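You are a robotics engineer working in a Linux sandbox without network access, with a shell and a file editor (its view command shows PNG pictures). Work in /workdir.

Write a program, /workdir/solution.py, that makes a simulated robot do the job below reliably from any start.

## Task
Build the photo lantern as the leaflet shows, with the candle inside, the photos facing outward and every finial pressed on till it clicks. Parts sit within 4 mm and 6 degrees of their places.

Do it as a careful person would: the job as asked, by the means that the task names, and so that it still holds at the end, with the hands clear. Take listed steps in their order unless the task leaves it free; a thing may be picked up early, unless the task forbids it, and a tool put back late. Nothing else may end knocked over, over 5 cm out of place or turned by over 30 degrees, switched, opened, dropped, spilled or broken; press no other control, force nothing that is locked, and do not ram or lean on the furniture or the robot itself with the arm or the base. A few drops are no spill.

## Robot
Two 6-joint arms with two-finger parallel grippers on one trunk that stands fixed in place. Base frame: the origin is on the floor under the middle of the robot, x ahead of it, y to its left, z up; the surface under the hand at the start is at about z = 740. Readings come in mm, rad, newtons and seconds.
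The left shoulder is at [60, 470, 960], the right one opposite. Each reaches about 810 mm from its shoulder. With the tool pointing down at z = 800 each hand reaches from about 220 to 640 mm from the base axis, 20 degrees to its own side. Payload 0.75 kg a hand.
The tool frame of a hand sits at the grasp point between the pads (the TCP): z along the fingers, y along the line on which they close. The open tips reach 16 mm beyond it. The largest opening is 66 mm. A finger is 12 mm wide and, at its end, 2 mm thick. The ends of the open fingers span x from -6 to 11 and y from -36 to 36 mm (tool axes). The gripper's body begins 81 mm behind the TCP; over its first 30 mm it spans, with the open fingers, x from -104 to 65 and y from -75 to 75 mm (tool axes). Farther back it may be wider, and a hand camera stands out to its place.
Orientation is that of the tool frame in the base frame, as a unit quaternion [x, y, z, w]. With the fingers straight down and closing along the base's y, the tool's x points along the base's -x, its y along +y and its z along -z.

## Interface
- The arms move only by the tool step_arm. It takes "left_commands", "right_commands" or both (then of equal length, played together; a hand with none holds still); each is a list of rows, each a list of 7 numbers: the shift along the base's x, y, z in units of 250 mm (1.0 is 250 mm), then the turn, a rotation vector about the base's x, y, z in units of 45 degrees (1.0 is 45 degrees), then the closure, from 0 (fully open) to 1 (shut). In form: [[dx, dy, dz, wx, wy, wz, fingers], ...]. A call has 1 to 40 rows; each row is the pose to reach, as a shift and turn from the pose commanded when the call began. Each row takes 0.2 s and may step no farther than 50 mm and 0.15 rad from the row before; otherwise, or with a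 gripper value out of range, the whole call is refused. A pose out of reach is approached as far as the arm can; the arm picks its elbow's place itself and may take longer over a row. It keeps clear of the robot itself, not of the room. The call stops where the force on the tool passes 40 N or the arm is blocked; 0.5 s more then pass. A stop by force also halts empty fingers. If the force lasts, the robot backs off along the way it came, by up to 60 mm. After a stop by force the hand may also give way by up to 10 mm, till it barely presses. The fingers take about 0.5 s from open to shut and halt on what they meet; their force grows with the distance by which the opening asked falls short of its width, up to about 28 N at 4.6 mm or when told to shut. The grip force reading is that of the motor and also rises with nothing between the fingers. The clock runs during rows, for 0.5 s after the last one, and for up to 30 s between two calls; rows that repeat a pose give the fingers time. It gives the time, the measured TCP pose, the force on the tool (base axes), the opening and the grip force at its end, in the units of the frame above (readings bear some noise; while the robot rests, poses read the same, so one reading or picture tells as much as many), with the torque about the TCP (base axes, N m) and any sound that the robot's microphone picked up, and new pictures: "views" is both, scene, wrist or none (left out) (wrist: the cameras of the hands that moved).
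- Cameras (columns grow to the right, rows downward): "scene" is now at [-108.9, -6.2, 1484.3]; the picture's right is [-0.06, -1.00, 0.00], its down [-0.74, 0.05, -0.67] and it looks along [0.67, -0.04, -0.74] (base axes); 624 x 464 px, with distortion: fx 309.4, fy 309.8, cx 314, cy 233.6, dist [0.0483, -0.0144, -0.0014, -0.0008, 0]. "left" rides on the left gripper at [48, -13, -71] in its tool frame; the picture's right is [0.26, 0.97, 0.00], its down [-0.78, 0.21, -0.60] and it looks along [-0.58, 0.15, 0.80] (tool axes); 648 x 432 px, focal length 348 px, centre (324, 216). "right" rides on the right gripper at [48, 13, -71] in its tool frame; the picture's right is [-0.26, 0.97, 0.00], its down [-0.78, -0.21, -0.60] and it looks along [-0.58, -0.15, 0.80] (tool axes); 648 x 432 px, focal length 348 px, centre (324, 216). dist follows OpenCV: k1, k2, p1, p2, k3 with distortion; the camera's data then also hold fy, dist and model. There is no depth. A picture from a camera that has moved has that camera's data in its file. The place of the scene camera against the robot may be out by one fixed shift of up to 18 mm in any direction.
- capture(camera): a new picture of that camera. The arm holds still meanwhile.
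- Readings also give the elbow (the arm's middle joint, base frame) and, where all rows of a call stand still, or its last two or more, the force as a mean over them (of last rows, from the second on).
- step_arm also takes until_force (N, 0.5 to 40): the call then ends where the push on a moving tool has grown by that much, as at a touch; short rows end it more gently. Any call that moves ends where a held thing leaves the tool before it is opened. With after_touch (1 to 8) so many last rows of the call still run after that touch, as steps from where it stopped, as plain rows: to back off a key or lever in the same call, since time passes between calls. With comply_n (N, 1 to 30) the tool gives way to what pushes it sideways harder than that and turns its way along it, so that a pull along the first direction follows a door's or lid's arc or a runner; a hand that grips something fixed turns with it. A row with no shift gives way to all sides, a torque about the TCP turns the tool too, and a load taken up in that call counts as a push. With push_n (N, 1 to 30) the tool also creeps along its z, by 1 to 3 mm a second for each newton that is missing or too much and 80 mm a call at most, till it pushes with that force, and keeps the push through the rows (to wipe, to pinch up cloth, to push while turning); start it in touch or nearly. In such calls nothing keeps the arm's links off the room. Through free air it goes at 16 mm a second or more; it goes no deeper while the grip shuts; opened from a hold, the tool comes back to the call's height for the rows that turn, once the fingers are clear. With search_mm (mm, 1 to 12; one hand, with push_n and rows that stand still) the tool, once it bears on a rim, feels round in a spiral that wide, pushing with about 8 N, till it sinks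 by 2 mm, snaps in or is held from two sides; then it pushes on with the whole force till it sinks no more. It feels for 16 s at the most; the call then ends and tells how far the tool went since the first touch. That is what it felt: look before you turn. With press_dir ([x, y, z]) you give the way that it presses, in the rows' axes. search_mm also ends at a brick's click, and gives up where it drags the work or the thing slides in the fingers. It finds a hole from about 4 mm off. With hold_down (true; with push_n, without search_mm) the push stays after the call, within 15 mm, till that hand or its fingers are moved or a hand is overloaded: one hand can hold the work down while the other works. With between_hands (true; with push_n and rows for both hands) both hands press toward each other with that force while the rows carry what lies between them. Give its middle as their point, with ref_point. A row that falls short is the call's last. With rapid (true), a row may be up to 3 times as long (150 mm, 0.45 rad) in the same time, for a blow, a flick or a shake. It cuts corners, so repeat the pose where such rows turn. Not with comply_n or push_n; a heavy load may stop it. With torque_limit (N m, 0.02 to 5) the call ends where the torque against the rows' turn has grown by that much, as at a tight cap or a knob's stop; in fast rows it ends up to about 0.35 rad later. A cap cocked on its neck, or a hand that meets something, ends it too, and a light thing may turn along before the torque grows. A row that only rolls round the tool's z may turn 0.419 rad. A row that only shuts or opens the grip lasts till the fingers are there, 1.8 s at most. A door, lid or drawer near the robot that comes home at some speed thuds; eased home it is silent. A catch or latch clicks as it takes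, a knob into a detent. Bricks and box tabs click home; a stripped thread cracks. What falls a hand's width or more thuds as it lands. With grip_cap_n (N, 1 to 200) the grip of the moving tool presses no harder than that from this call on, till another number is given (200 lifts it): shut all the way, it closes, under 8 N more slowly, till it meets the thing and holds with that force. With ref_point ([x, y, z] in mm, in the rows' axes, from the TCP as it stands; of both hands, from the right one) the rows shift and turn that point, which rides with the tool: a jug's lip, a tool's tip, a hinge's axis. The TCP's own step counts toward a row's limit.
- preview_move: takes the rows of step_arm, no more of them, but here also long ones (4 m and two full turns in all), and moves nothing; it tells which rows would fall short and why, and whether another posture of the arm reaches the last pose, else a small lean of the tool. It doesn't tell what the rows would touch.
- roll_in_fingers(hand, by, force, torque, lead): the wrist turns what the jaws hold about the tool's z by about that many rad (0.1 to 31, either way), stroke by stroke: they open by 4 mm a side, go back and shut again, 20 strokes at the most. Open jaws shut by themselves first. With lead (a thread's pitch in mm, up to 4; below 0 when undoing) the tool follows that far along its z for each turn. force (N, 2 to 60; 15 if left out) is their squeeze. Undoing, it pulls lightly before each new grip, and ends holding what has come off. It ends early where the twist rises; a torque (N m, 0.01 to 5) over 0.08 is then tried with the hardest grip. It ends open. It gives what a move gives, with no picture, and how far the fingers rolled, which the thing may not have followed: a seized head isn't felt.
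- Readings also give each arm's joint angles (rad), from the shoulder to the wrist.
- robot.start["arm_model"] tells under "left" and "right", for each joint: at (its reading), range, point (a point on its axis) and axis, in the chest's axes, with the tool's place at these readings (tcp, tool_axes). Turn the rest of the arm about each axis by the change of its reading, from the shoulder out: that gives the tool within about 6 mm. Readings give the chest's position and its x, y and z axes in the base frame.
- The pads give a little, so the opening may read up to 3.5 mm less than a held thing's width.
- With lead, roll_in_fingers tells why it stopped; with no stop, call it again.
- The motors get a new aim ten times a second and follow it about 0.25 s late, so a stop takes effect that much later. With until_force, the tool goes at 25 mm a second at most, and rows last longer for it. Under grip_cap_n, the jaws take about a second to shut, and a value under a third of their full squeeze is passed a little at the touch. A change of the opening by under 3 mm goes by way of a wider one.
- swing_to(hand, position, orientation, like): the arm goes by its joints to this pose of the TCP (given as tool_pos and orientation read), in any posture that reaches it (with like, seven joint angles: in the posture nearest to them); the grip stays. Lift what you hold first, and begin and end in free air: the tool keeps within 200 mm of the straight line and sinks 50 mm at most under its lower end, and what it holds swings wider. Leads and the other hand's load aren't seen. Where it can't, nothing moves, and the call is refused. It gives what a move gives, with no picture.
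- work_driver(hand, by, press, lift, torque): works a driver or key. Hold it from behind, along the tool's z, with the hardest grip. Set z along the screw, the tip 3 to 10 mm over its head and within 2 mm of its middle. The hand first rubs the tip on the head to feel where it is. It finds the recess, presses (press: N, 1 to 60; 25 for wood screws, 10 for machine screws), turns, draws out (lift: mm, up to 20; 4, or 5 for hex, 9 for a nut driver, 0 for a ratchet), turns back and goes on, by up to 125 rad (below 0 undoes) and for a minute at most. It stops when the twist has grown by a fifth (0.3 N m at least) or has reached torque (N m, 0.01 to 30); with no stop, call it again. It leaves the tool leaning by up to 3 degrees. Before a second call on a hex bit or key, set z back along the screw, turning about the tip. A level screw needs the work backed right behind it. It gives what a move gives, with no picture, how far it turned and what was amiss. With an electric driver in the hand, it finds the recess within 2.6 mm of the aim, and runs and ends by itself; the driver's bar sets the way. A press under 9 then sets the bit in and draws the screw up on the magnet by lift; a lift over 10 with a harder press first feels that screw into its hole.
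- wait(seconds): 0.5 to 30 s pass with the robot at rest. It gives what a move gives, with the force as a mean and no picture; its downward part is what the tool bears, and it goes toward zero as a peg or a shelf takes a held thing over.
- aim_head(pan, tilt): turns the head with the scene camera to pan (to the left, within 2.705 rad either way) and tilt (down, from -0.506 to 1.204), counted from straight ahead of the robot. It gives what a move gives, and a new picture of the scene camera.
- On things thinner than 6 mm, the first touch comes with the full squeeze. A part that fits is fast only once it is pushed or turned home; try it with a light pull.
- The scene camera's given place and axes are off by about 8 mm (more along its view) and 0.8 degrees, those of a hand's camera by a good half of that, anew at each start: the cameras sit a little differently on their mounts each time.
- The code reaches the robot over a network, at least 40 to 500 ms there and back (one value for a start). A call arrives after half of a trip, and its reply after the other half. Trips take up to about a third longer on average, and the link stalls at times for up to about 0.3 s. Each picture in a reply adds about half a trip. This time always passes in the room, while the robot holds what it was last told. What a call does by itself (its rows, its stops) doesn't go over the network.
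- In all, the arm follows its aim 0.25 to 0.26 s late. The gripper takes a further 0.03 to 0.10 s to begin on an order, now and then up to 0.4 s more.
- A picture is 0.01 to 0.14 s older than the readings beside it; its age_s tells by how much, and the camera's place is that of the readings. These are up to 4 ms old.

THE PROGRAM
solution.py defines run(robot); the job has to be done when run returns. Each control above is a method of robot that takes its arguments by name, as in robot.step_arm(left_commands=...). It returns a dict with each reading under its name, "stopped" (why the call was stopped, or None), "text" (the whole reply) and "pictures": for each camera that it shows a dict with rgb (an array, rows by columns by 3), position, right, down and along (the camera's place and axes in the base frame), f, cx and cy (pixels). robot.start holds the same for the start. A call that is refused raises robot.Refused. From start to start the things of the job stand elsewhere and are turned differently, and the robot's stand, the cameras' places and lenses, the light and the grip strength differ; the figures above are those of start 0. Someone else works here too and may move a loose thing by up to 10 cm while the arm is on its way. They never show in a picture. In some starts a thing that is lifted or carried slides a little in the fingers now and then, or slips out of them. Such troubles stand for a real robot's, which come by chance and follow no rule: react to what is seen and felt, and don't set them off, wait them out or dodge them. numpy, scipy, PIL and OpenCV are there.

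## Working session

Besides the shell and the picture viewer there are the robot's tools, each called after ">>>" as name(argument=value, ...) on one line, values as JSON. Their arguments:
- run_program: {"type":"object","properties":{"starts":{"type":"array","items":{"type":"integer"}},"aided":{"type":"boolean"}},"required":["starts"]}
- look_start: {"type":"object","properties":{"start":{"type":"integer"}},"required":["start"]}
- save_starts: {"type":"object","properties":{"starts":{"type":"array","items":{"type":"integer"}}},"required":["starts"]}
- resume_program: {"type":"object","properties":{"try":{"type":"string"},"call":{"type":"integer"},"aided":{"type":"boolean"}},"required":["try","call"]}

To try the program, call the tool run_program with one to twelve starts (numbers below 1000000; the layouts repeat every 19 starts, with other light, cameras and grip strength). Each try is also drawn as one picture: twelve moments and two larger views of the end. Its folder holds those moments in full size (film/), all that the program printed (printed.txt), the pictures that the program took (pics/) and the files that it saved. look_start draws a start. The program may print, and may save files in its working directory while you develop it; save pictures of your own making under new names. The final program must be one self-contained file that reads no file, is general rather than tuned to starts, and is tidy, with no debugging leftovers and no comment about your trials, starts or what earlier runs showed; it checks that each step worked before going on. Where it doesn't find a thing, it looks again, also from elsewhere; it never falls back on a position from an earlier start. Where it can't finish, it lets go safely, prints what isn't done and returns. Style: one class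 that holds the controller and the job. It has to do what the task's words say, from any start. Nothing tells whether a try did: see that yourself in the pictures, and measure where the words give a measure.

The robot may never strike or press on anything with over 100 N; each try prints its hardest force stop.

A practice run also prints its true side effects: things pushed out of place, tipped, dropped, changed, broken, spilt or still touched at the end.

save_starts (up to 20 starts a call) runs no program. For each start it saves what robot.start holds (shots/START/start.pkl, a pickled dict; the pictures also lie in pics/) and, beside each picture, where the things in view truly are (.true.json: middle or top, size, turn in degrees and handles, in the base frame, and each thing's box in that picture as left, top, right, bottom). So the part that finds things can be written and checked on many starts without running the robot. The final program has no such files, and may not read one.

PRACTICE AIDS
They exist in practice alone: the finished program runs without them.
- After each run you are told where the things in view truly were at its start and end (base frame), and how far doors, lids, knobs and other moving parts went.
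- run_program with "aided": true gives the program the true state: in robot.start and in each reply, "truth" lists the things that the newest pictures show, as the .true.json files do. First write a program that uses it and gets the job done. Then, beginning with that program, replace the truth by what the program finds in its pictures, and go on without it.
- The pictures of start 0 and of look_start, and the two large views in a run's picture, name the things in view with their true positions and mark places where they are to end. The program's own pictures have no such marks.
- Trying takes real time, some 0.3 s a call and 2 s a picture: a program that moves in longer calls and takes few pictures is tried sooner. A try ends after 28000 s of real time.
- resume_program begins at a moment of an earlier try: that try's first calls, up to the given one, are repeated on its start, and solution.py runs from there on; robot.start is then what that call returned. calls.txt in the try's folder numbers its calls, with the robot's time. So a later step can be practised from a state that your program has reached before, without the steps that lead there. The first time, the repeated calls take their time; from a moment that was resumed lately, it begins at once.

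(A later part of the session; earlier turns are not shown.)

```bash
cd /workdir && wc -l src/* && cat src/10_geometry* src/20_parts*
```

```text
  167 src/10_geometry.py
  111 src/20_parts.py
  388 src/30_vision.py
  296 src/40_control.py
  207 src/50_looking.py
  467 src/60_job.py
    4 src/90_main.py
 1640 total
"""Builds the photo lantern: pillars, candle, top, photo slides and finials, in the leaflet's order.

Lengths are in mm and angles in rad. A pose is a 4 x 4 matrix in the robot's base frame.
"""
from itertools import product
from types import SimpleNamespace

import cv2
import numpy as np
from scipy.optimize import least_squares
from scipy.spatial.transform import Rotation

DEG = np.pi / 180
SIXTH = np.pi / 3
UP = np.array([0.0, 0.0, 1.0])


# ---------------------------------------------------------------- poses

def shift(x, y=None, z=0.0):
    pose = np.eye(4)
    pose[:3, 3] = x if y is None else (x, y, z)
    return pose


def turn(vector):
    pose = np.eye(4)
    pose[:3, :3] = cv2.Rodrigues(np.asarray(vector, float))[0]
    return pose


def turn_y(angle):
    c, s = np.cos(angle), np.sin(angle)
    return np.array([[c, 0, s, 0], [0, 1, 0, 0], [-s, 0, c, 0], [0, 0, 0, 1.0]])


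def turn_z(angle):
    c, s = np.cos(angle), np.sin(angle)
    return np.array([[c, -s, 0, 0], [s, c, 0, 0], [0, 0, 1, 0], [0, 0, 0, 1.0]])


def inverse(pose):
    back = np.eye(4)
    back[:3, :3] = pose[:3, :3].T
    back[:3, 3] = -pose[:3, :3].T @ pose[:3, 3]
    return back


def carry(pose, points):
    return np.asarray(points, float) @ pose[:3, :3].T + pose[:3, 3]


def place(pose):
    return pose[:3, 3].copy()


def yaw(pose):
    return np.arctan2(pose[1, 0], pose[0, 0])


def lean(pose):
    return np.arccos(np.clip(pose[2, 2], -1, 1))


def nudged(pose, step):
    """The pose shifted by step[:3] and turned about its own origin by step[3:], in base axes."""
    moved = turn(step[3:]) @ pose
    moved[:3, 3] = pose[:3, 3] + step[:3]
    return moved


def gap(start, goal):
    """The step that nudges start into goal."""
    spin = Rotation.from_matrix(goal[:3, :3] @ start[:3, :3].T).as_rotvec()
    return np.r_[goal[:3, 3] - start[:3, 3], spin]


def raised(pose, height):
    return shift(0, 0, height) @ pose


def levelled(pose, height=None):
    return shift(*pose[:2, 3], pose[2, 3] if height is None else height) @ turn_z(yaw(pose))


def wrap(angle, period=2 * np.pi):
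    return (angle + period / 2) % period - period / 2


def level(angle):
    return np.array([np.cos(angle), np.sin(angle), 0.0])


def apart(a, b):
    """The horizontal distance between two points."""
    return np.hypot(a[0] - b[0], a[1] - b[1])


def pointing(point, heading, tilt, roll=0.0):
    """A tool pose whose fingers point down and, by tilt, toward heading; its camera trails."""
    return shift(point) @ turn_z(heading) @ turn_y(np.pi - tilt) @ turn_z(roll)


# ---------------------------------------------------------------- the arms

SIDE = {"left": 1, "right": -1}
UPPER_ARM, FOREARM, WRIST = np.hypot(60, 300), 300.0, 200.0
ELBOW_SET = np.arctan2(60, 300)
JOINT_LOW = np.array([-2.0, -1.5, 0.60, -2.9, 0.25, -2.9])
JOINT_HIGH = np.array([2.0, 1.2, 2.85, 2.9, 2.15, 2.9])
JOINT_STIFFNESS = np.array([75e3, 265e3, 227e3, 78e3, 37e3, 10.4e3])  # N mm / rad
OPENING = 66.0


def shoulder(hand):
    return np.array([60.0, 470.0 * SIDE[hand], 960.0])


def bearing(hand, point):
    return np.arctan2(point[1] - shoulder(hand)[1], point[0] - shoulder(hand)[0])


def forward(hand, q):
    """The tool's pose for six joint angles."""
    return (shift(shoulder(hand)) @ turn_z(q[0]) @ turn_y(q[1]) @ shift(60, 0, 300) @ turn_y(q[2])
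            @ shift(0, 0, FOREARM) @ turn_z(q[3]) @ turn_y(q[4]) @ turn_z(q[5]) @ shift(0, 0, WRIST))


def backward(hand, pose):
    """The joint angles, elbow up, that come nearest to a tool pose."""
    wrist = pose[:3, 3] - WRIST * pose[:3, 2] - shoulder(hand)
    bend = np.arccos(np.clip((wrist @ wrist - UPPER_ARM ** 2 - FOREARM ** 2) / (2 * UPPER_ARM * FOREARM), -1, 1))
    rise = (np.arctan2(np.hypot(wrist[0], wrist[1]), wrist[2])
            - np.arctan2(FOREARM * np.sin(bend), UPPER_ARM + FOREARM * np.cos(bend)))
    waist = np.arctan2(wrist[1], wrist[0])
    m = (turn_z(waist) @ turn_y(rise + bend))[:3, :3].T @ pose[:3, :3]
    return np.array([waist, rise - ELBOW_SET, bend + ELBOW_SET, np.arctan2(m[1, 2], m[0, 2]),
                     np.arccos(np.clip(m[2, 2], -1, 1)), np.arctan2(m[2, 1], -m[2, 0])])


def sag(q):
    """By how much each joint's order must lead it: to bear the arm's weight, and to overcome its friction."""
    upper, fore = UPPER_ARM * np.sin(q[1] + ELBOW_SET) / FOREARM, np.sin(q[1] + q[2])
    ahead, aside, _ = (turn_y(q[1] + q[2]) @ turn_z(q[3]) @ turn_y(q[4]))[:3, 2]
    weight = [0, -15.5 * upper - 12.2 * fore - 3.7 * ahead, -9.2 * fore, 7.3 * aside, -10 * ahead, 0]
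    friction = [5.0, max(4.0, 10.7 + 9.2 * (upper + fore - 1.5)), 6.2, 0.6, 0.4, 5.6]
    return np.array(weight) / 1000, np.array(friction) / 1000


def slopes(hand, q, point):
    """How a point of the tool moves with each joint."""
    here = carry(forward(hand, q), point)
    return np.stack([carry(forward(hand, q + 1e-4 * axis), point) - here for axis in np.eye(6)], 1) / 1e-4


def strain(hand, q, point, force):
    """By how much each joint's order must lead it for a point of the tool to push with a force."""
    return force @ slopes(hand, q, point) / JOINT_STIFFNESS


def camera_mount(hand):
    """The pose that a hand's camera is meant to have in the tool frame."""
    s = SIDE[hand]
    axes = np.array([[0.2559 * s, 0.9667, 0], [-0.7756, 0.2053 * s, -0.5969], [-0.577, 0.1528 * s, 0.8023]]).T
    mount = shift(48.05, -12.75 * s, -70.8)
    mount[:3, :3] = Rotation.from_matrix(axes).as_matrix()
    return mount


# ---------------------------------------------------------------- the parts, each with its origin under its middle

TABLE = 740.0
BASE_HEIGHT, TOP_HEIGHT, KNOB_HEIGHT, RACK_HEIGHT = 23.5, 6.0, 20.0, 25.0
HOLE_DEPTH, RECESS_DEPTH = 17.5, 5.0
PLATE_RADIUS, HOLE_CIRCLE, SLOT_LENGTH = 100.0, 82.0, 65.6
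SLOT_CIRCLE = HOLE_CIRCLE * np.cos(SIXTH / 2)
PILLAR_SHOULDER, PILLAR_LENGTH, PILLAR_PITCH = 118.5, 133.0, 44.0
SLIDE_WIDTH, SLIDE_THICKNESS, SLIDE_BODY, SLIDE_LENGTH = 63.8, 2.9, 113.7, 127.0
TAB_WIDTH, TAB_THICKNESS = 43.4, 7.5
CANDLE_RADIUS, CANDLE_BODY, CANDLE_LENGTH = 20.5, 48.0, 68.0
FINIAL_RADIUS, FINIAL_LENGTH = 9.0, 25.0


def lathe(profile, sides=32):
    """The corners of a convex solid of revolution, from (radius, height) pairs."""
    return np.array([r * level(2 * np.pi * k / sides) + z * UP for r, z in profile for k in range(sides)])


def block(length, width, low, high):
    return np.array(list(product((-length / 2, length / 2), (-width / 2, width / 2), (low, high))))


def plate_rims(height, hole_radius, slot_width, recess_radius=0.0):
    """Points on the edges of a plate's upper face, each with the direction in which the face ends."""
    rims = []
    for k in range(6):
        corner, out, along = level(k * SIXTH), level((k + 0.5) * SIXTH), level((k + 2) * SIXTH)
        rims += [(out * PLATE_RADIUS * np.cos(SIXTH / 2) + along * s, out) for s in np.linspace(-46, 46, 16)]
        rims += [(corner * HOLE_CIRCLE + level(a) * hole_radius, -level(a)) for a in np.arange(12) * SIXTH / 2]
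        for side in (1, -1):
            rims += [(out * (SLOT_CIRCLE + side * slot_width / 2) + along * s, -side * out)
                     for s in np.linspace(-29, 29, 12)]
            rims += [(out * (SLOT_CIRCLE + s) + along * side * SLOT_LENGTH / 2, -side * along) for s in (-0.6, 0.6)]
    if recess_radius:
        rims += [(level(a) * recess_radius, -level(a)) for a in np.arange(30) * SIXTH / 5]
    rims = np.array(rims)
    rims[:, 0, 2] = height
    return rims


def shape(colour, *solids, rims=None, symmetry=1):
    height = max(corners[:, 2].max() for corners in solids)
    return SimpleNamespace(colour=colour, solids=solids, height=height, rims=rims, symmetry=symmetry)


def sunk(model, depth):
    """What shows of a part that stands so deep in a hole."""
    return shape(model.colour, *(np.maximum(corners, (-np.inf, -np.inf, depth)) for corners in model.solids))


BASE = shape("wood", lathe([(PLATE_RADIUS, 0), (PLATE_RADIUS, BASE_HEIGHT)], 6),
             rims=plate_rims(BASE_HEIGHT, 6.05, 5.85, 21.35), symmetry=6)
TOP = shape("wood", lathe([(PLATE_RADIUS, 0), (PLATE_RADIUS, TOP_HEIGHT)], 6),
            lathe([(22, TOP_HEIGHT), (22, TOP_HEIGHT + KNOB_HEIGHT)], 6),
            rims=plate_rims(TOP_HEIGHT, 4.25, 4.25), symmetry=6)
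PILLAR = shape("brown", lathe([(4.95, 0), (5.9, 1), (5.9, PILLAR_SHOULDER)]),
               lathe([(3.55, PILLAR_SHOULDER), (3.55, PILLAR_LENGTH - 4), (1.25, PILLAR_LENGTH)], 16), symmetry=24)
CANDLE = shape("white", lathe([(CANDLE_RADIUS, 0), (CANDLE_RADIUS, CANDLE_BODY)], 48), symmetry=24)
FINIAL = shape("gold", lathe([(FINIAL_RADIUS, 0), (FINIAL_RADIUS, 12), (7.5, 17), (4.5, 22), (1, FINIAL_LENGTH)], 24),
               symmetry=24)
SLIDES = {colour: shape(colour, block(SLIDE_WIDTH, SLIDE_THICKNESS, 0, SLIDE_BODY),
                        block(TAB_WIDTH, TAB_THICKNESS, SLIDE_BODY, SLIDE_LENGTH))
          for colour in ("blue", "orange", "green")}
ANY_SLIDE = shape("card", *SLIDES["blue"].solids)
PILLAR_RACK = shape("rack", block(260, 55, 0, RACK_HEIGHT))
SLIDE_RACK = shape("rack", block(270, 124, 0, RACK_HEIGHT))
PILLAR_PLACES = [shift((k - 2.5) * PILLAR_PITCH, 0, 6) for k in range(6)]
SLIDE_PLACES = [shift(x, y, 6) for y in (-38, 38) for x in (-90, 0, 90)]
LEAFLET = shape("white", *(np.array([(168 * t, y, 260 * t) for t in (k / 8, (k + 1) / 8) for y in (-215, 215)])
                           for k in range(8)))
PILLAR_SEATS = [shift(level(k * SIXTH) * HOLE_CIRCLE + (BASE_HEIGHT - HOLE_DEPTH) * UP) for k in range(6)]
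CANDLE_SEAT = shift(0, 0, BASE_HEIGHT - RECESS_DEPTH)
TOP_SEAT = shift(0, 0, BASE_HEIGHT - HOLE_DEPTH + PILLAR_SHOULDER)
FINIAL_SEATS = [TOP_SEAT @ shift(level(k * SIXTH) * HOLE_CIRCLE + TOP_HEIGHT * UP) for k in range(6)]
SLIDE_SEATS = [TOP_SEAT @ turn_z((k + 2) * SIXTH) @ shift(0, -SLOT_CIRCLE, TOP_HEIGHT - SLIDE_BODY) for k in range(6)]
SLIDE_ORDER = ("blue", "orange", "green") * 2


# ---------------------------------------------------------------- the hand, in its tool frame

FINGER_SECTIONS = ((16.3, (-1.6, 8.0), (0.0, 2.5)), (-40.0, (-21.8, 18.7), (5.5, 29.0)))
PAD_MIDDLE = 2.5


def finger(opening, side, depths=(16.3, -55.0), steps=2):
    """Points on one finger, in sections across it."""
    (z0, *tip), (z1, *root) = FINGER_SECTIONS
    points = []
    for z in depths:
        xs, ys = np.array(tip) + (np.array(root) - tip) * (max(z, -60) - z0) / (z1 - z0)
        points += [(x, side * (y + opening / 2), z) for x in np.linspace(*xs, steps) for y in np.linspace(*ys, steps)]
    return np.array(points)


def filled(xs, ys, zs, step=7.0):
    """Points on the faces of a box."""
    points = np.array(list(product(*(np.linspace(a, b, int((b - a) / step) + 2) for a, b in (xs, ys, zs)))))
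    return points[((points == points.min(0)) | (points == points.max(0))).any(1)]


def hand_points(hand, opening):
    """Points on the fingers, the camera and the body of a hand; all but the fingers with room to spare."""
    camera_y = -15 * SIDE[hand]
    return np.concatenate([finger(opening, side, np.r_[16.3:-30:-4, -36:-80:-8], 4) for side in (1, -1)]
                          + [filled((40, 70), (camera_y - 15, camera_y + 15), (-95, -64)),
                             filled((-24, 24), (-79, 79), (-111, -77), 9),
                             filled((-108, -50), (-26, 26), (-135, -96), 9),
                             lathe([(50, z) for z in np.arange(-120, -260, -12)], 30)])
```

```bash
cd /workdir && cat src/30_vision*
```

```text
# ---------------------------------------------------------------- seeing

MAT_TINT = np.array([-0.39, 0.0, -0.20])
RED, BLUE, LIGHT, WARM = (1, 0, 0), (0, 1, 0), (0, 0, 1), (1, 0.3, 0)
COLOURS = {  # ramps (measure, its value for "not at all", its value for "fully"), all of which must hold
    "mat": [(RED, -0.15, -0.28), (BLUE, -0.45, -0.33), (BLUE, 0.1, -0.03)],
    "wood": [(RED, 0.0, 0.07), (RED, 0.3, 0.21), (BLUE, -0.1, -0.19), (BLUE, -0.62, -0.5), (LIGHT, 0.1, 0.45)],
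    "rack": [(RED, 0.12, 0.2), (RED, 0.45, 0.35), (BLUE, -0.66, -0.54), (LIGHT, -0.6, -0.3), (LIGHT, 0.65, 0.4)],
    "brown": [(RED, 0.02, 0.24), (BLUE, -0.8, -0.62), (LIGHT, 0.6, -0.5)],
    "white": [(RED, -0.16, -0.05), (RED, 0.13, 0.06), (BLUE, -0.33, -0.22), (BLUE, 0.1, 0.03), (LIGHT, 0.0, 0.5)],
    "gold": [(RED, -0.1, 0.08), (WARM, 0.2, 0.08), (BLUE, -0.42, -0.75)],
    "blue": [(RED, -0.1, -0.3), (BLUE, 0.05, 0.35)],
    "orange": [(RED, 0.25, 0.42), (BLUE, -0.42, -0.65)],
    "green": [(RED, -0.25, -0.42), (BLUE, -0.28, -0.5)],
}


def given_pose(picture):
    pose = shift(picture["position"])
    axes = np.stack([picture["right"], picture["down"], picture["along"]], 1)
    pose[:3, :3] = Rotation.from_matrix(axes).as_matrix()
    return pose


def make_view(picture, pose=None):
    """A picture made ready for measuring: free of distortion and with its colours told against the mat's."""
    rgb = np.asarray(picture["rgb"], np.float32)
    f, centre = picture["f"], np.array([picture["cx"], picture["cy"]], float) - 0.5
    if picture.get("dist") is not None:
        given = np.array([[f, 0, centre[0]], [0, picture.get("fy", f), centre[1]], [0, 0, 1]])
        square = np.array([[f, 0, centre[0]], [0, f, centre[1]], [0, 0, 1]])
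        rgb = cv2.undistort(rgb, given, np.asarray(picture["dist"], float), None, square)
    pose = given_pose(picture) if pose is None else pose
    logs = np.log(cv2.GaussianBlur(rgb, (0, 0), 0.6) + 2)
    mat = (2 * logs[..., 1] - logs[..., 0] - logs[..., 2] > 0.35) & (logs[..., 1] > logs[..., 0] + 0.15) & (rgb[..., 1] > 30)
    logs -= np.median(logs[mat], 0) if mat.sum() > 3000 else np.log(95) + MAT_TINT
    logs += MAT_TINT.astype(np.float32)
    return SimpleNamespace(rgb=rgb, linear=255 * (rgb / 255) ** 2.2, f=f, centre=centre, pose=pose, maps={},
                           hidden=np.zeros(rgb.shape[:2], np.uint8),
                           red=logs[..., 0] - logs[..., 1], blue=logs[..., 2] - logs[..., 1], light=logs[..., 1])


def likeness(view, colour):
    """How much each pixel looks like a colour, from 0 to 1."""
    if colour == "card":
        return np.maximum.reduce([likeness(view, name) for name in SLIDES])
    if colour not in view.maps:
        result = np.ones(view.light.shape, np.float32)
        for (to_red, to_blue, to_light), none, full in COLOURS[colour]:
            value = to_red * view.red + to_blue * view.blue + to_light * view.light
            result = np.minimum(result, np.clip((value - none) / (full - none), 0, 1))
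        view.maps[colour] = result.astype(np.float32)
    return view.maps[colour]


def project(view, points):
    local = carry(inverse(view.pose), points)
    return local[..., :2] / np.maximum(local[..., 2:], 1.0) * view.f + view.centre


def on_plane(view, pixels, height):
    """The points at a height that show in these pixels."""
    pixels = np.asarray(pixels, float)
    rays = np.concatenate([(pixels - view.centre) / view.f, np.ones_like(pixels[..., :1])], -1) @ view.pose[:3, :3].T
    return place(view.pose) + rays * ((height - view.pose[2, 3]) / np.minimum(rays[..., 2:], -1e-3))


def sample(image, pixels, outside=np.nan):
    flat = np.asarray(pixels, np.float32).reshape(-1, 2)
    padded = np.resize(flat, (-(-len(flat) // 1024), 1024, 2))
    values = cv2.remap(image, padded, None, cv2.INTER_LINEAR, borderValue=(outside,) * 4)
    return values.reshape((-1,) + image.shape[2:])[:len(flat)].reshape(np.shape(pixels)[:-1] + image.shape[2:])


def cover(view, solids, margin=2):
    """The pixels that the hand's own fingers or these convex solids hide."""
    mask = view.hidden.copy()
    for corners in solids:
        corners = corners[carry(inverse(view.pose), corners)[:, 2] > 5]
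        if len(corners) > 2:
            hull = cv2.convexHull(np.round(np.clip(project(view, corners), -5e3, 5e3)).astype(np.int32))
            cv2.fillConvexPoly(mask, hull, 1)
    return cv2.dilate(mask, np.ones((2 * margin + 1,) * 2, np.uint8))


def solids_of(model, pose):
    return [carry(pose, corners) for corners in model.solids]


def outline(view, model, pose):
    """Points of a part (in its own frame) that lie on edges in the picture, and the outward normals there."""
    if model.rims is not None:
        points, out = model.rims[:, 0], model.rims[:, 1]
        here = project(view, carry(pose, points))
        along = project(view, carry(pose, points + 0.1 * np.cross(out, UP))) - here
        normals = along[:, ::-1] * [1, -1] / (np.linalg.norm(along, axis=1, keepdims=True) + 1e-9)
        return points, normals * np.sign(((project(view, carry(pose, points + 0.1 * out)) - here) * normals).sum(1))[:, None]
    pixels = [project(view, corners).astype(np.float32) for corners in solids_of(model, pose)]
    hulls = [cv2.convexHull(p, returnPoints=False)[:, 0] for p in pixels]
    points, normals = [], []
    for k, (corners, hull) in enumerate(zip(model.solids, hulls)):
        start, end = pixels[k][hull], pixels[k][np.roll(hull, -1)]
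        lengths = np.linalg.norm(end - start, axis=1) + 1e-9
        ends = np.cumsum(lengths)
        count = int(np.clip(ends[-1] / 3, 16, 220))
        stations = (np.arange(count) + 0.5) / count * ends[-1]
        edge = np.searchsorted(ends, stations)
        share = 1 - (ends[edge] - stations) / lengths[edge]
        depth = np.maximum(carry(inverse(view.pose) @ pose, corners)[:, 2], 1.0)
        near, far = hull[edge], np.roll(hull, -1)[edge]
        at = start[edge] + share[:, None] * (end - start)[edge]
        share = share * depth[near] / (share * depth[near] + (1 - share) * depth[far])
        normal = ((end - start) / lengths[:, None])[edge][:, ::-1] * [1, -1]
        normal *= np.sign(((at - pixels[k].mean(0)) * normal).sum(1))[:, None]
        free = np.ones(count, bool)
        for other in set(range(len(hulls))) - {k}:
            free &= [cv2.pointPolygonTest(pixels[other][hulls[other]], tuple(map(float, p)), True) < -1.5 for p in at]
        points.append((corners[near] + share[:, None] * (corners[far] - corners[near]))[free])
        normals.append(normal[free])
    return np.concatenate(points), np.concatenate(normals)


def find_edges(view, model, pixels, normals, reach):
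    """How far along each normal the part ends, and whether it does so there. Only a far edge is told by colour."""
    offsets = np.arange(-reach - 2.5, reach + 2.6, 0.5)
    spots = pixels[:, None] + normals[:, None] * offsets[:, None]
    like = sample(view.light * 1.6 if model.rims is not None else likeness(view, model.colour), spots)
    slope, linear = (np.linalg.norm(rgb[:, 2:] - rgb[:, :-2], axis=2) for rgb in (sample(view.rgb, spots), sample(view.linear, spots)))
    slope, linear = (np.nan_to_num(s + np.roll(s, 1, 1) / 2 + np.roll(s, -1, 1) / 2) / 2 for s in (slope, linear))
    n = len(offsets) - 10
    drop = np.clip(sum(like[:, k:k + n] - like[:, 10 - k:10 - k + n] for k in (1, 2, 3)) / 3, 0, 1)
    drop = np.nan_to_num(drop + (0 if model.rims is not None else 0.1 if reach > 3 else 0.5))
    score = drop * np.sqrt(slope[:, 4:-4]) * np.exp(-0.5 * (offsets[5:-5] / (reach + 1)) ** 2)
    rows, best = np.arange(len(pixels)), score.argmax(1)
    peak = best + 4 + np.stack([linear[rows, best + 4 + k] for k in range(-3, 4)], 1).argmax(1) - 3
    a, b, c = linear[rows, peak - 1], linear[rows, peak], linear[rows, peak + 1]
    found = offsets[peak + 1] + 0.5 * np.clip(0.5 * (a - c) / np.minimum(a - 2 * b + c, -1e-6), -1, 1)
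    return found, (drop[rows, best] > 0.2) & (slope[rows, peak] > 3)


def spread(shifts, turns, axes=None, lever=(0, 0, 0)):
    """A pose's covariance from its doubt along and about three axes that meet a lever's length before its origin."""
    frame = np.kron(np.eye(2), np.eye(3) if axes is None else axes[:3, :3])
    frame[:3, 3:] = np.cross(frame[3:, 3:].T, lever).T
    return frame @ np.diag(np.r_[np.broadcast_to(shifts, 3), np.broadcast_to(turns, 3) * DEG] ** 2) @ frame.T


def fit(view, model, guess, doubt, hidden=None, start=None, reaches=(8, 5, 3, 2, 1.5, 1.5)):
    """Moves a part's edges onto those in the picture, weighed against a guess and its covariance."""
    pose, prior = (guess if start is None else start), np.linalg.inv(doubt)
    hidden = cover(view, []) if hidden is None else hidden
    result = SimpleNamespace(pose=pose, doubt=doubt, share=0.0, count=0, seen=0)
    for reach in reaches:
        points, normals = outline(view, model, pose)
        pixels = project(view, carry(pose, points))
        shown = (sample(hidden, pixels, 1) == 0) & (sample(hidden, pixels + 3 * normals, 1) == 0)
        if shown.sum() < 8:
            return result
        points, normals, pixels = points[shown], normals[shown], pixels[shown]
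        offsets, good = find_edges(view, model, pixels, normals, reach)
        targets = pixels + normals * offsets[:, None]
        scale = max(0.45, reach / 4)
        for _ in range(4):
            world = carry(pose, points)
            local = carry(inverse(view.pose), world)
            misses = ((targets - project(view, world)) * normals).sum(1)
            slopes = np.c_[normals, -(normals * local[:, :2]).sum(1) / local[:, 2]] * (view.f / local[:, 2:]) @ view.pose[:3, :3].T
            jacobian = np.c_[slopes, np.cross(world - place(pose), slopes)]
            weights = good / (1 + (misses / scale) ** 2) ** 2 / scale ** 2 * min(1.0, 80 / len(points))
            information = jacobian.T @ (jacobian * weights[:, None]) + prior
            pose = nudged(pose, np.linalg.solve(information, jacobian.T @ (weights * misses) + prior @ gap(pose, guess)))
        agree = good & (np.abs(misses) < 1.0)
        result = SimpleNamespace(pose=pose, doubt=np.linalg.inv(information), share=agree.mean(), count=int(agree.sum()),
                                 seen=len(points), pixels=targets, agree=agree, misses=misses, points=points)
    return result


def poses_around(pose, span, step, turns=(0.0,), lifts=(0.0,)):
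    """Poses on a level grid round a pose, each also turned about the upright and lifted."""
    line = np.arange(-np.floor(span / step), np.floor(span / step) + 1) * step
    spots = np.array([(x, y, z) for x in line for y in line for z in lifts if np.hypot(x, y) <= span + 1e-6])
    return poses_at(place(pose) + spots, [turn_z(angle) @ pose for angle in turns])


def poses_at(spots, attitudes):
    poses = np.tile(np.array(attitudes), (len(spots), 1, 1))
    poses[:, :3, 3] = np.repeat(spots, len(attitudes), axis=0)
    return poses


def match(view, group, poses, hidden=None, depth=2.5):
    """Scores poses of a group of (model, pose in the group) by the colours just in and outside their outlines."""
    hidden = cover(view, []) if hidden is None else hidden
    usual, scores = poses[len(poses) // 2], np.zeros(len(poses))
    for model, local in group:
        points, normals = outline(view, model, usual @ local)
        if model.rims is not None:
            rim = np.linalg.norm(points[:, :2], axis=1) > 80
            rim &= (points * model.rims[:, 1]).sum(1) > 86
            points, normals = points[rim], normals[rim]
        keep = slice(None, None, max(1, len(points) * len(group) // 100))
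        world, normals = carry(usual @ local, points[keep]), normals[keep]
        across = normals @ view.pose[:3, :2].T * carry(inverse(view.pose), world)[:, 2:] * depth / view.f
        like = cv2.GaussianBlur(likeness(view, model.colour), (0, 0), depth / 2)
        like[hidden > 0] = np.nan
        inner, outer = (sample(like, project(view, carry(inverse(usual), world + side * across)
                                             @ poses[:, :3, :3].transpose(0, 2, 1) + poses[:, None, :3, 3]))
                        for side in (-1, 1))
        scores += np.nan_to_num(inner - outer).mean(1) / len(group)
    return scores


def best_match(view, group, poses, hidden=None, depth=2.5):
    scores = match(view, group, poses, hidden, depth)
    return poses[scores.argmax()], scores.max()


def alone(model):
    return [(model, np.eye(4))]


def mat_outline(view):
    """The corners of the mat on the table."""
    mask = cv2.morphologyEx((likeness(view, "mat") > 0.5).astype(np.uint8), cv2.MORPH_OPEN, np.ones((3, 3)))
    _, labels, stats, _ = cv2.connectedComponentsWithStats(mask)
    rows, columns = np.nonzero(labels == 1 + stats[1:, cv2.CC_STAT_AREA].argmax())
    return on_plane(view, cv2.convexHull(np.c_[columns, rows].astype(np.int32))[:, 0], TABLE)


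def footprint(points):
    return cv2.convexHull(points[:, :2].astype(np.float32))[:, 0]


def inside(corners, point):
    """How far a point lies inside a level polygon; below 0 outside."""
    return cv2.pointPolygonTest(corners[:, :2].astype(np.float32), (float(point[0]), float(point[1])), True)


def candidates(view, mat, group, turns, count, spacing, hidden=None):
    """The best poses, with their scores, of a group that stands somewhere on the mat."""
    model, local = group[0]
    spots = np.array([(x, y, TABLE) for x in np.arange(mat[:, 0].min(), 850, 7.0) for y in np.arange(-750, 750, 7.0)])
    like = cv2.dilate(likeness(view, model.colour), np.ones((7 if len(group) == 1 else 25,) * 2))
    middle = local[2, 3] + model.solids[0][:, 2].mean()
    spots = spots[sample(like, project(view, spots + middle * UP), 0) > 0.5]
    spots = [spot for spot in spots if inside(mat, spot) > 0]
    if not spots:
        return []
    poses = poses_at(spots, [turn_z(angle) for angle in turns])
    scores, found = match(view, group, poses, hidden, 1.2), []
    while len(found) < count + 1 and scores.max() > 0:
        top = poses[scores.argmax()]
        spins = np.linspace(-4, 4, 9) * DEG if len(turns) > 1 else (0.0,)
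        found.append(best_match(view, group, poses_around(top, 8, 2, spins), hidden, 1.2))
        scores[np.linalg.norm(poses[:, :3, 3] - place(top), axis=1) < spacing] = 0
    return sorted(found, key=lambda entry: -entry[1])[:count]


def find_plate(view, model, guess, doubt, hidden=None):
    """Fits a plate whose place is known to within a covariance."""
    sigma = np.sqrt(np.diag(doubt))
    if sigma[0] <= 3:
        return fit(view, model, guess, doubt, hidden, None, (6, 4, 2, 1.5, 1.5))
    turns = np.arange(-1, 1.01, 1 / 3) * min(3 * sigma[5], 27 * DEG)
    fits = []
    for lift in (0.0, 15.0, -15.0, 30.0, -30.0)[:5 if sigma[2] > 5 else 1]:
        start = best_match(view, alone(model), poses_around(guess, 3 * sigma[0], 6, turns, [lift]), hidden, 7)[0]
        start = best_match(view, alone(model), poses_around(start, 6, 2, np.arange(-6, 7, 1.5) * DEG), hidden, 4)[0]
        fits.append(fit(view, model, guess, doubt, hidden, start, (16, 12, 8, 5, 3, 2, 1.5, 1.5)))
        if fits[-1].share > 0.7:
            break
    return max(fits, key=lambda found: found.share)


def is_thick(view, pose):
    """How little mat shows where the near side of a plate as thick as the base would be."""
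    side = carry(pose, lathe([(PLATE_RADIUS, 7)], 6))
    side = np.concatenate([side * t + np.roll(side, 1, 0) * (1 - t) for t in (0.25, 0.5, 0.75)])
    near = np.argsort(np.linalg.norm(side - place(view.pose), axis=1))[:6]
    return 1 - np.nanmean(sample(likeness(view, "mat"), project(view, side[near])))


# ---------------------------------------------------------------- how the arms truly stand

# An arm's errors: six joint offsets, a shift of its foot, and a shift and a turn of its camera.
ERROR_SPREAD = np.r_[np.array([1.2, 0.5, 0.5, 3.0, 3.0, 3.0]) * DEG, 6, 6, 6, 4, 4, 4, np.full(3, 0.45 * DEG)]
MOUNTS = {hand: camera_mount(hand) for hand in SIDE}


def true_tool(hand, joints, errors):
    return shift(errors[6:9]) @ forward(hand, joints + errors[:6])


def true_mount(hand, errors):
    return nudged(MOUNTS[hand], errors[9:])


def calibrate(sightings, errors):
    """The errors of both arms that explain sightings of level plates; those of one spot show the same pose."""
    spots = list(dict.fromkeys(s.spot for s in sightings))
    firsts = [next(s for s in sightings if s.spot == spot) for spot in spots]
    seen = [true_tool(s.hand, s.joints, errors[s.hand]) @ true_mount(s.hand, errors[s.hand]) @ s.plate for s in firsts]
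    whiten = [np.linalg.cholesky(np.linalg.inv(s.doubt + spread([0.15, 0.15, 0.2], 0.07))).T for s in sightings]

    def unpack(x):
        return dict(zip(SIDE, x[:30].reshape(2, 15) * ERROR_SPREAD))

    def misfit(x):
        trial, rows = unpack(x), [x[:30]]
        mounts = {hand: true_mount(hand, trial[hand]) for hand in SIDE}
        for s, weight in zip(sightings, whiten):
            at = x[30 + 3 * spots.index(s.spot):][:3]
            plate = true_tool(s.hand, s.joints, trial[s.hand]) @ mounts[s.hand] @ s.plate
            rows.append(weight @ np.r_[place(plate) - (at[0], at[1], s.height), -plate[1, 2], plate[0, 2],
                                       wrap(yaw(plate) - at[2] * DEG, SIXTH)])
        return np.concatenate(rows)

    start = np.concatenate([errors[hand] / ERROR_SPREAD for hand in SIDE] + [(*p[:2, 3], yaw(p) / DEG) for p in seen])
    solved = least_squares(misfit, start, loss="soft_l1", f_scale=2.0, max_nfev=25)
    return unpack(solved.x), solved.fun[30:].reshape(-1, 6)


def tool_of(arm, joints=None):
    """Where an arm's tool truly is."""
    return true_tool(arm.name, arm.joints if joints is None else joints, arm.errors)


def joints_for(arm, pose):
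    return backward(arm.name, shift(-arm.errors[6:9]) @ pose) - arm.errors[:6]


def reachable(arm, joints):
    """Whether the joints are within their ranges and the wrist is off the robot's body."""
    wrist = carry(forward(arm.name, joints), (0, 0, -WRIST))
    return (joints > JOINT_LOW).all() and (joints < JOINT_HIGH).all() and (wrist[0] > 215 or wrist[2] > 1040)


def straight(arm, start, goal, pace=25.0):
    """The joint angles along a straight line between two poses, pulled in where it leaves the reach."""
    step = gap(start, goal)
    count = int(np.ceil(max(np.linalg.norm(step[:3]) / pace, np.linalg.norm(step[3:]) / pace * 330, 1e-3)))
    path = []
    for share in np.arange(count + 1) / count:
        pose = nudged(start, step * share)
        while (joints := joints_for(arm, pose))[2] < 0.45:
            pose = shift(-2 * level(joints[0])) @ pose
        path.append(joints)
    return path


def paced(arm, path):
    """A path cut into rows that are short enough, ending slowly so that the joints stop where they should."""
    rows = [path[0]]
    for start, end in zip(path, path[1:]):
        step = gap(forward(arm.name, start), forward(arm.name, end))
        count = int(np.ceil(max(np.linalg.norm(step[:3]) / 26, np.linalg.norm(step[3:]) / 0.08, np.abs(end - start).max() / 0.08)))
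        rows += [start + (end - start) * k / count for k in range(1, count + 1)]
    last, before = rows[-1], rows[max(len(rows) - 2, 0)]
    return rows[1:-1] + [last + (before - last) * share for share in (0.4, 0.2, 0.08, 0.02, 0.0)]


# ---------------------------------------------------------------- keeping clear

CELL, GROUND_CORNER, GROUND_SIZE = 2.0, np.array([100.0, -900.0]), (900, 450)


def height_map(solids, margin):
    """The height of the highest solid within a margin of each spot on the table."""
    heights = np.full(GROUND_SIZE, TABLE, np.float32)
    for corners in sorted(solids, key=lambda corners: corners[:, 2].max()):
        cells = np.round((corners[:, :2] - GROUND_CORNER) / CELL).astype(np.int32)
        cv2.fillConvexPoly(heights, cv2.convexHull(cells), float(corners[:, 2].max()))
    return cv2.dilate(heights, cv2.getStructuringElement(cv2.MORPH_ELLIPSE, (2 * int(margin / CELL) + 1,) * 2))


def headroom(heights, points):
    """How far the lowest of some points is above a height map."""
    x, y = np.clip(np.round((points[:, :2] - GROUND_CORNER) / CELL).astype(int), 0, np.array(GROUND_SIZE[::-1]) - 1).T
    return (points[:, 2] - heights[y, x]).min()


def bulk(model):
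    """Points on a cylinder round a part."""
    corners = np.concatenate(model.solids)
    radius = np.hypot(corners[:, 0], corners[:, 1]).max()
    return lathe([(radius * 0.4, 0), (radius * 0.7, 0), (radius, 0), (radius, corners[:, 2].max())], 24)
```

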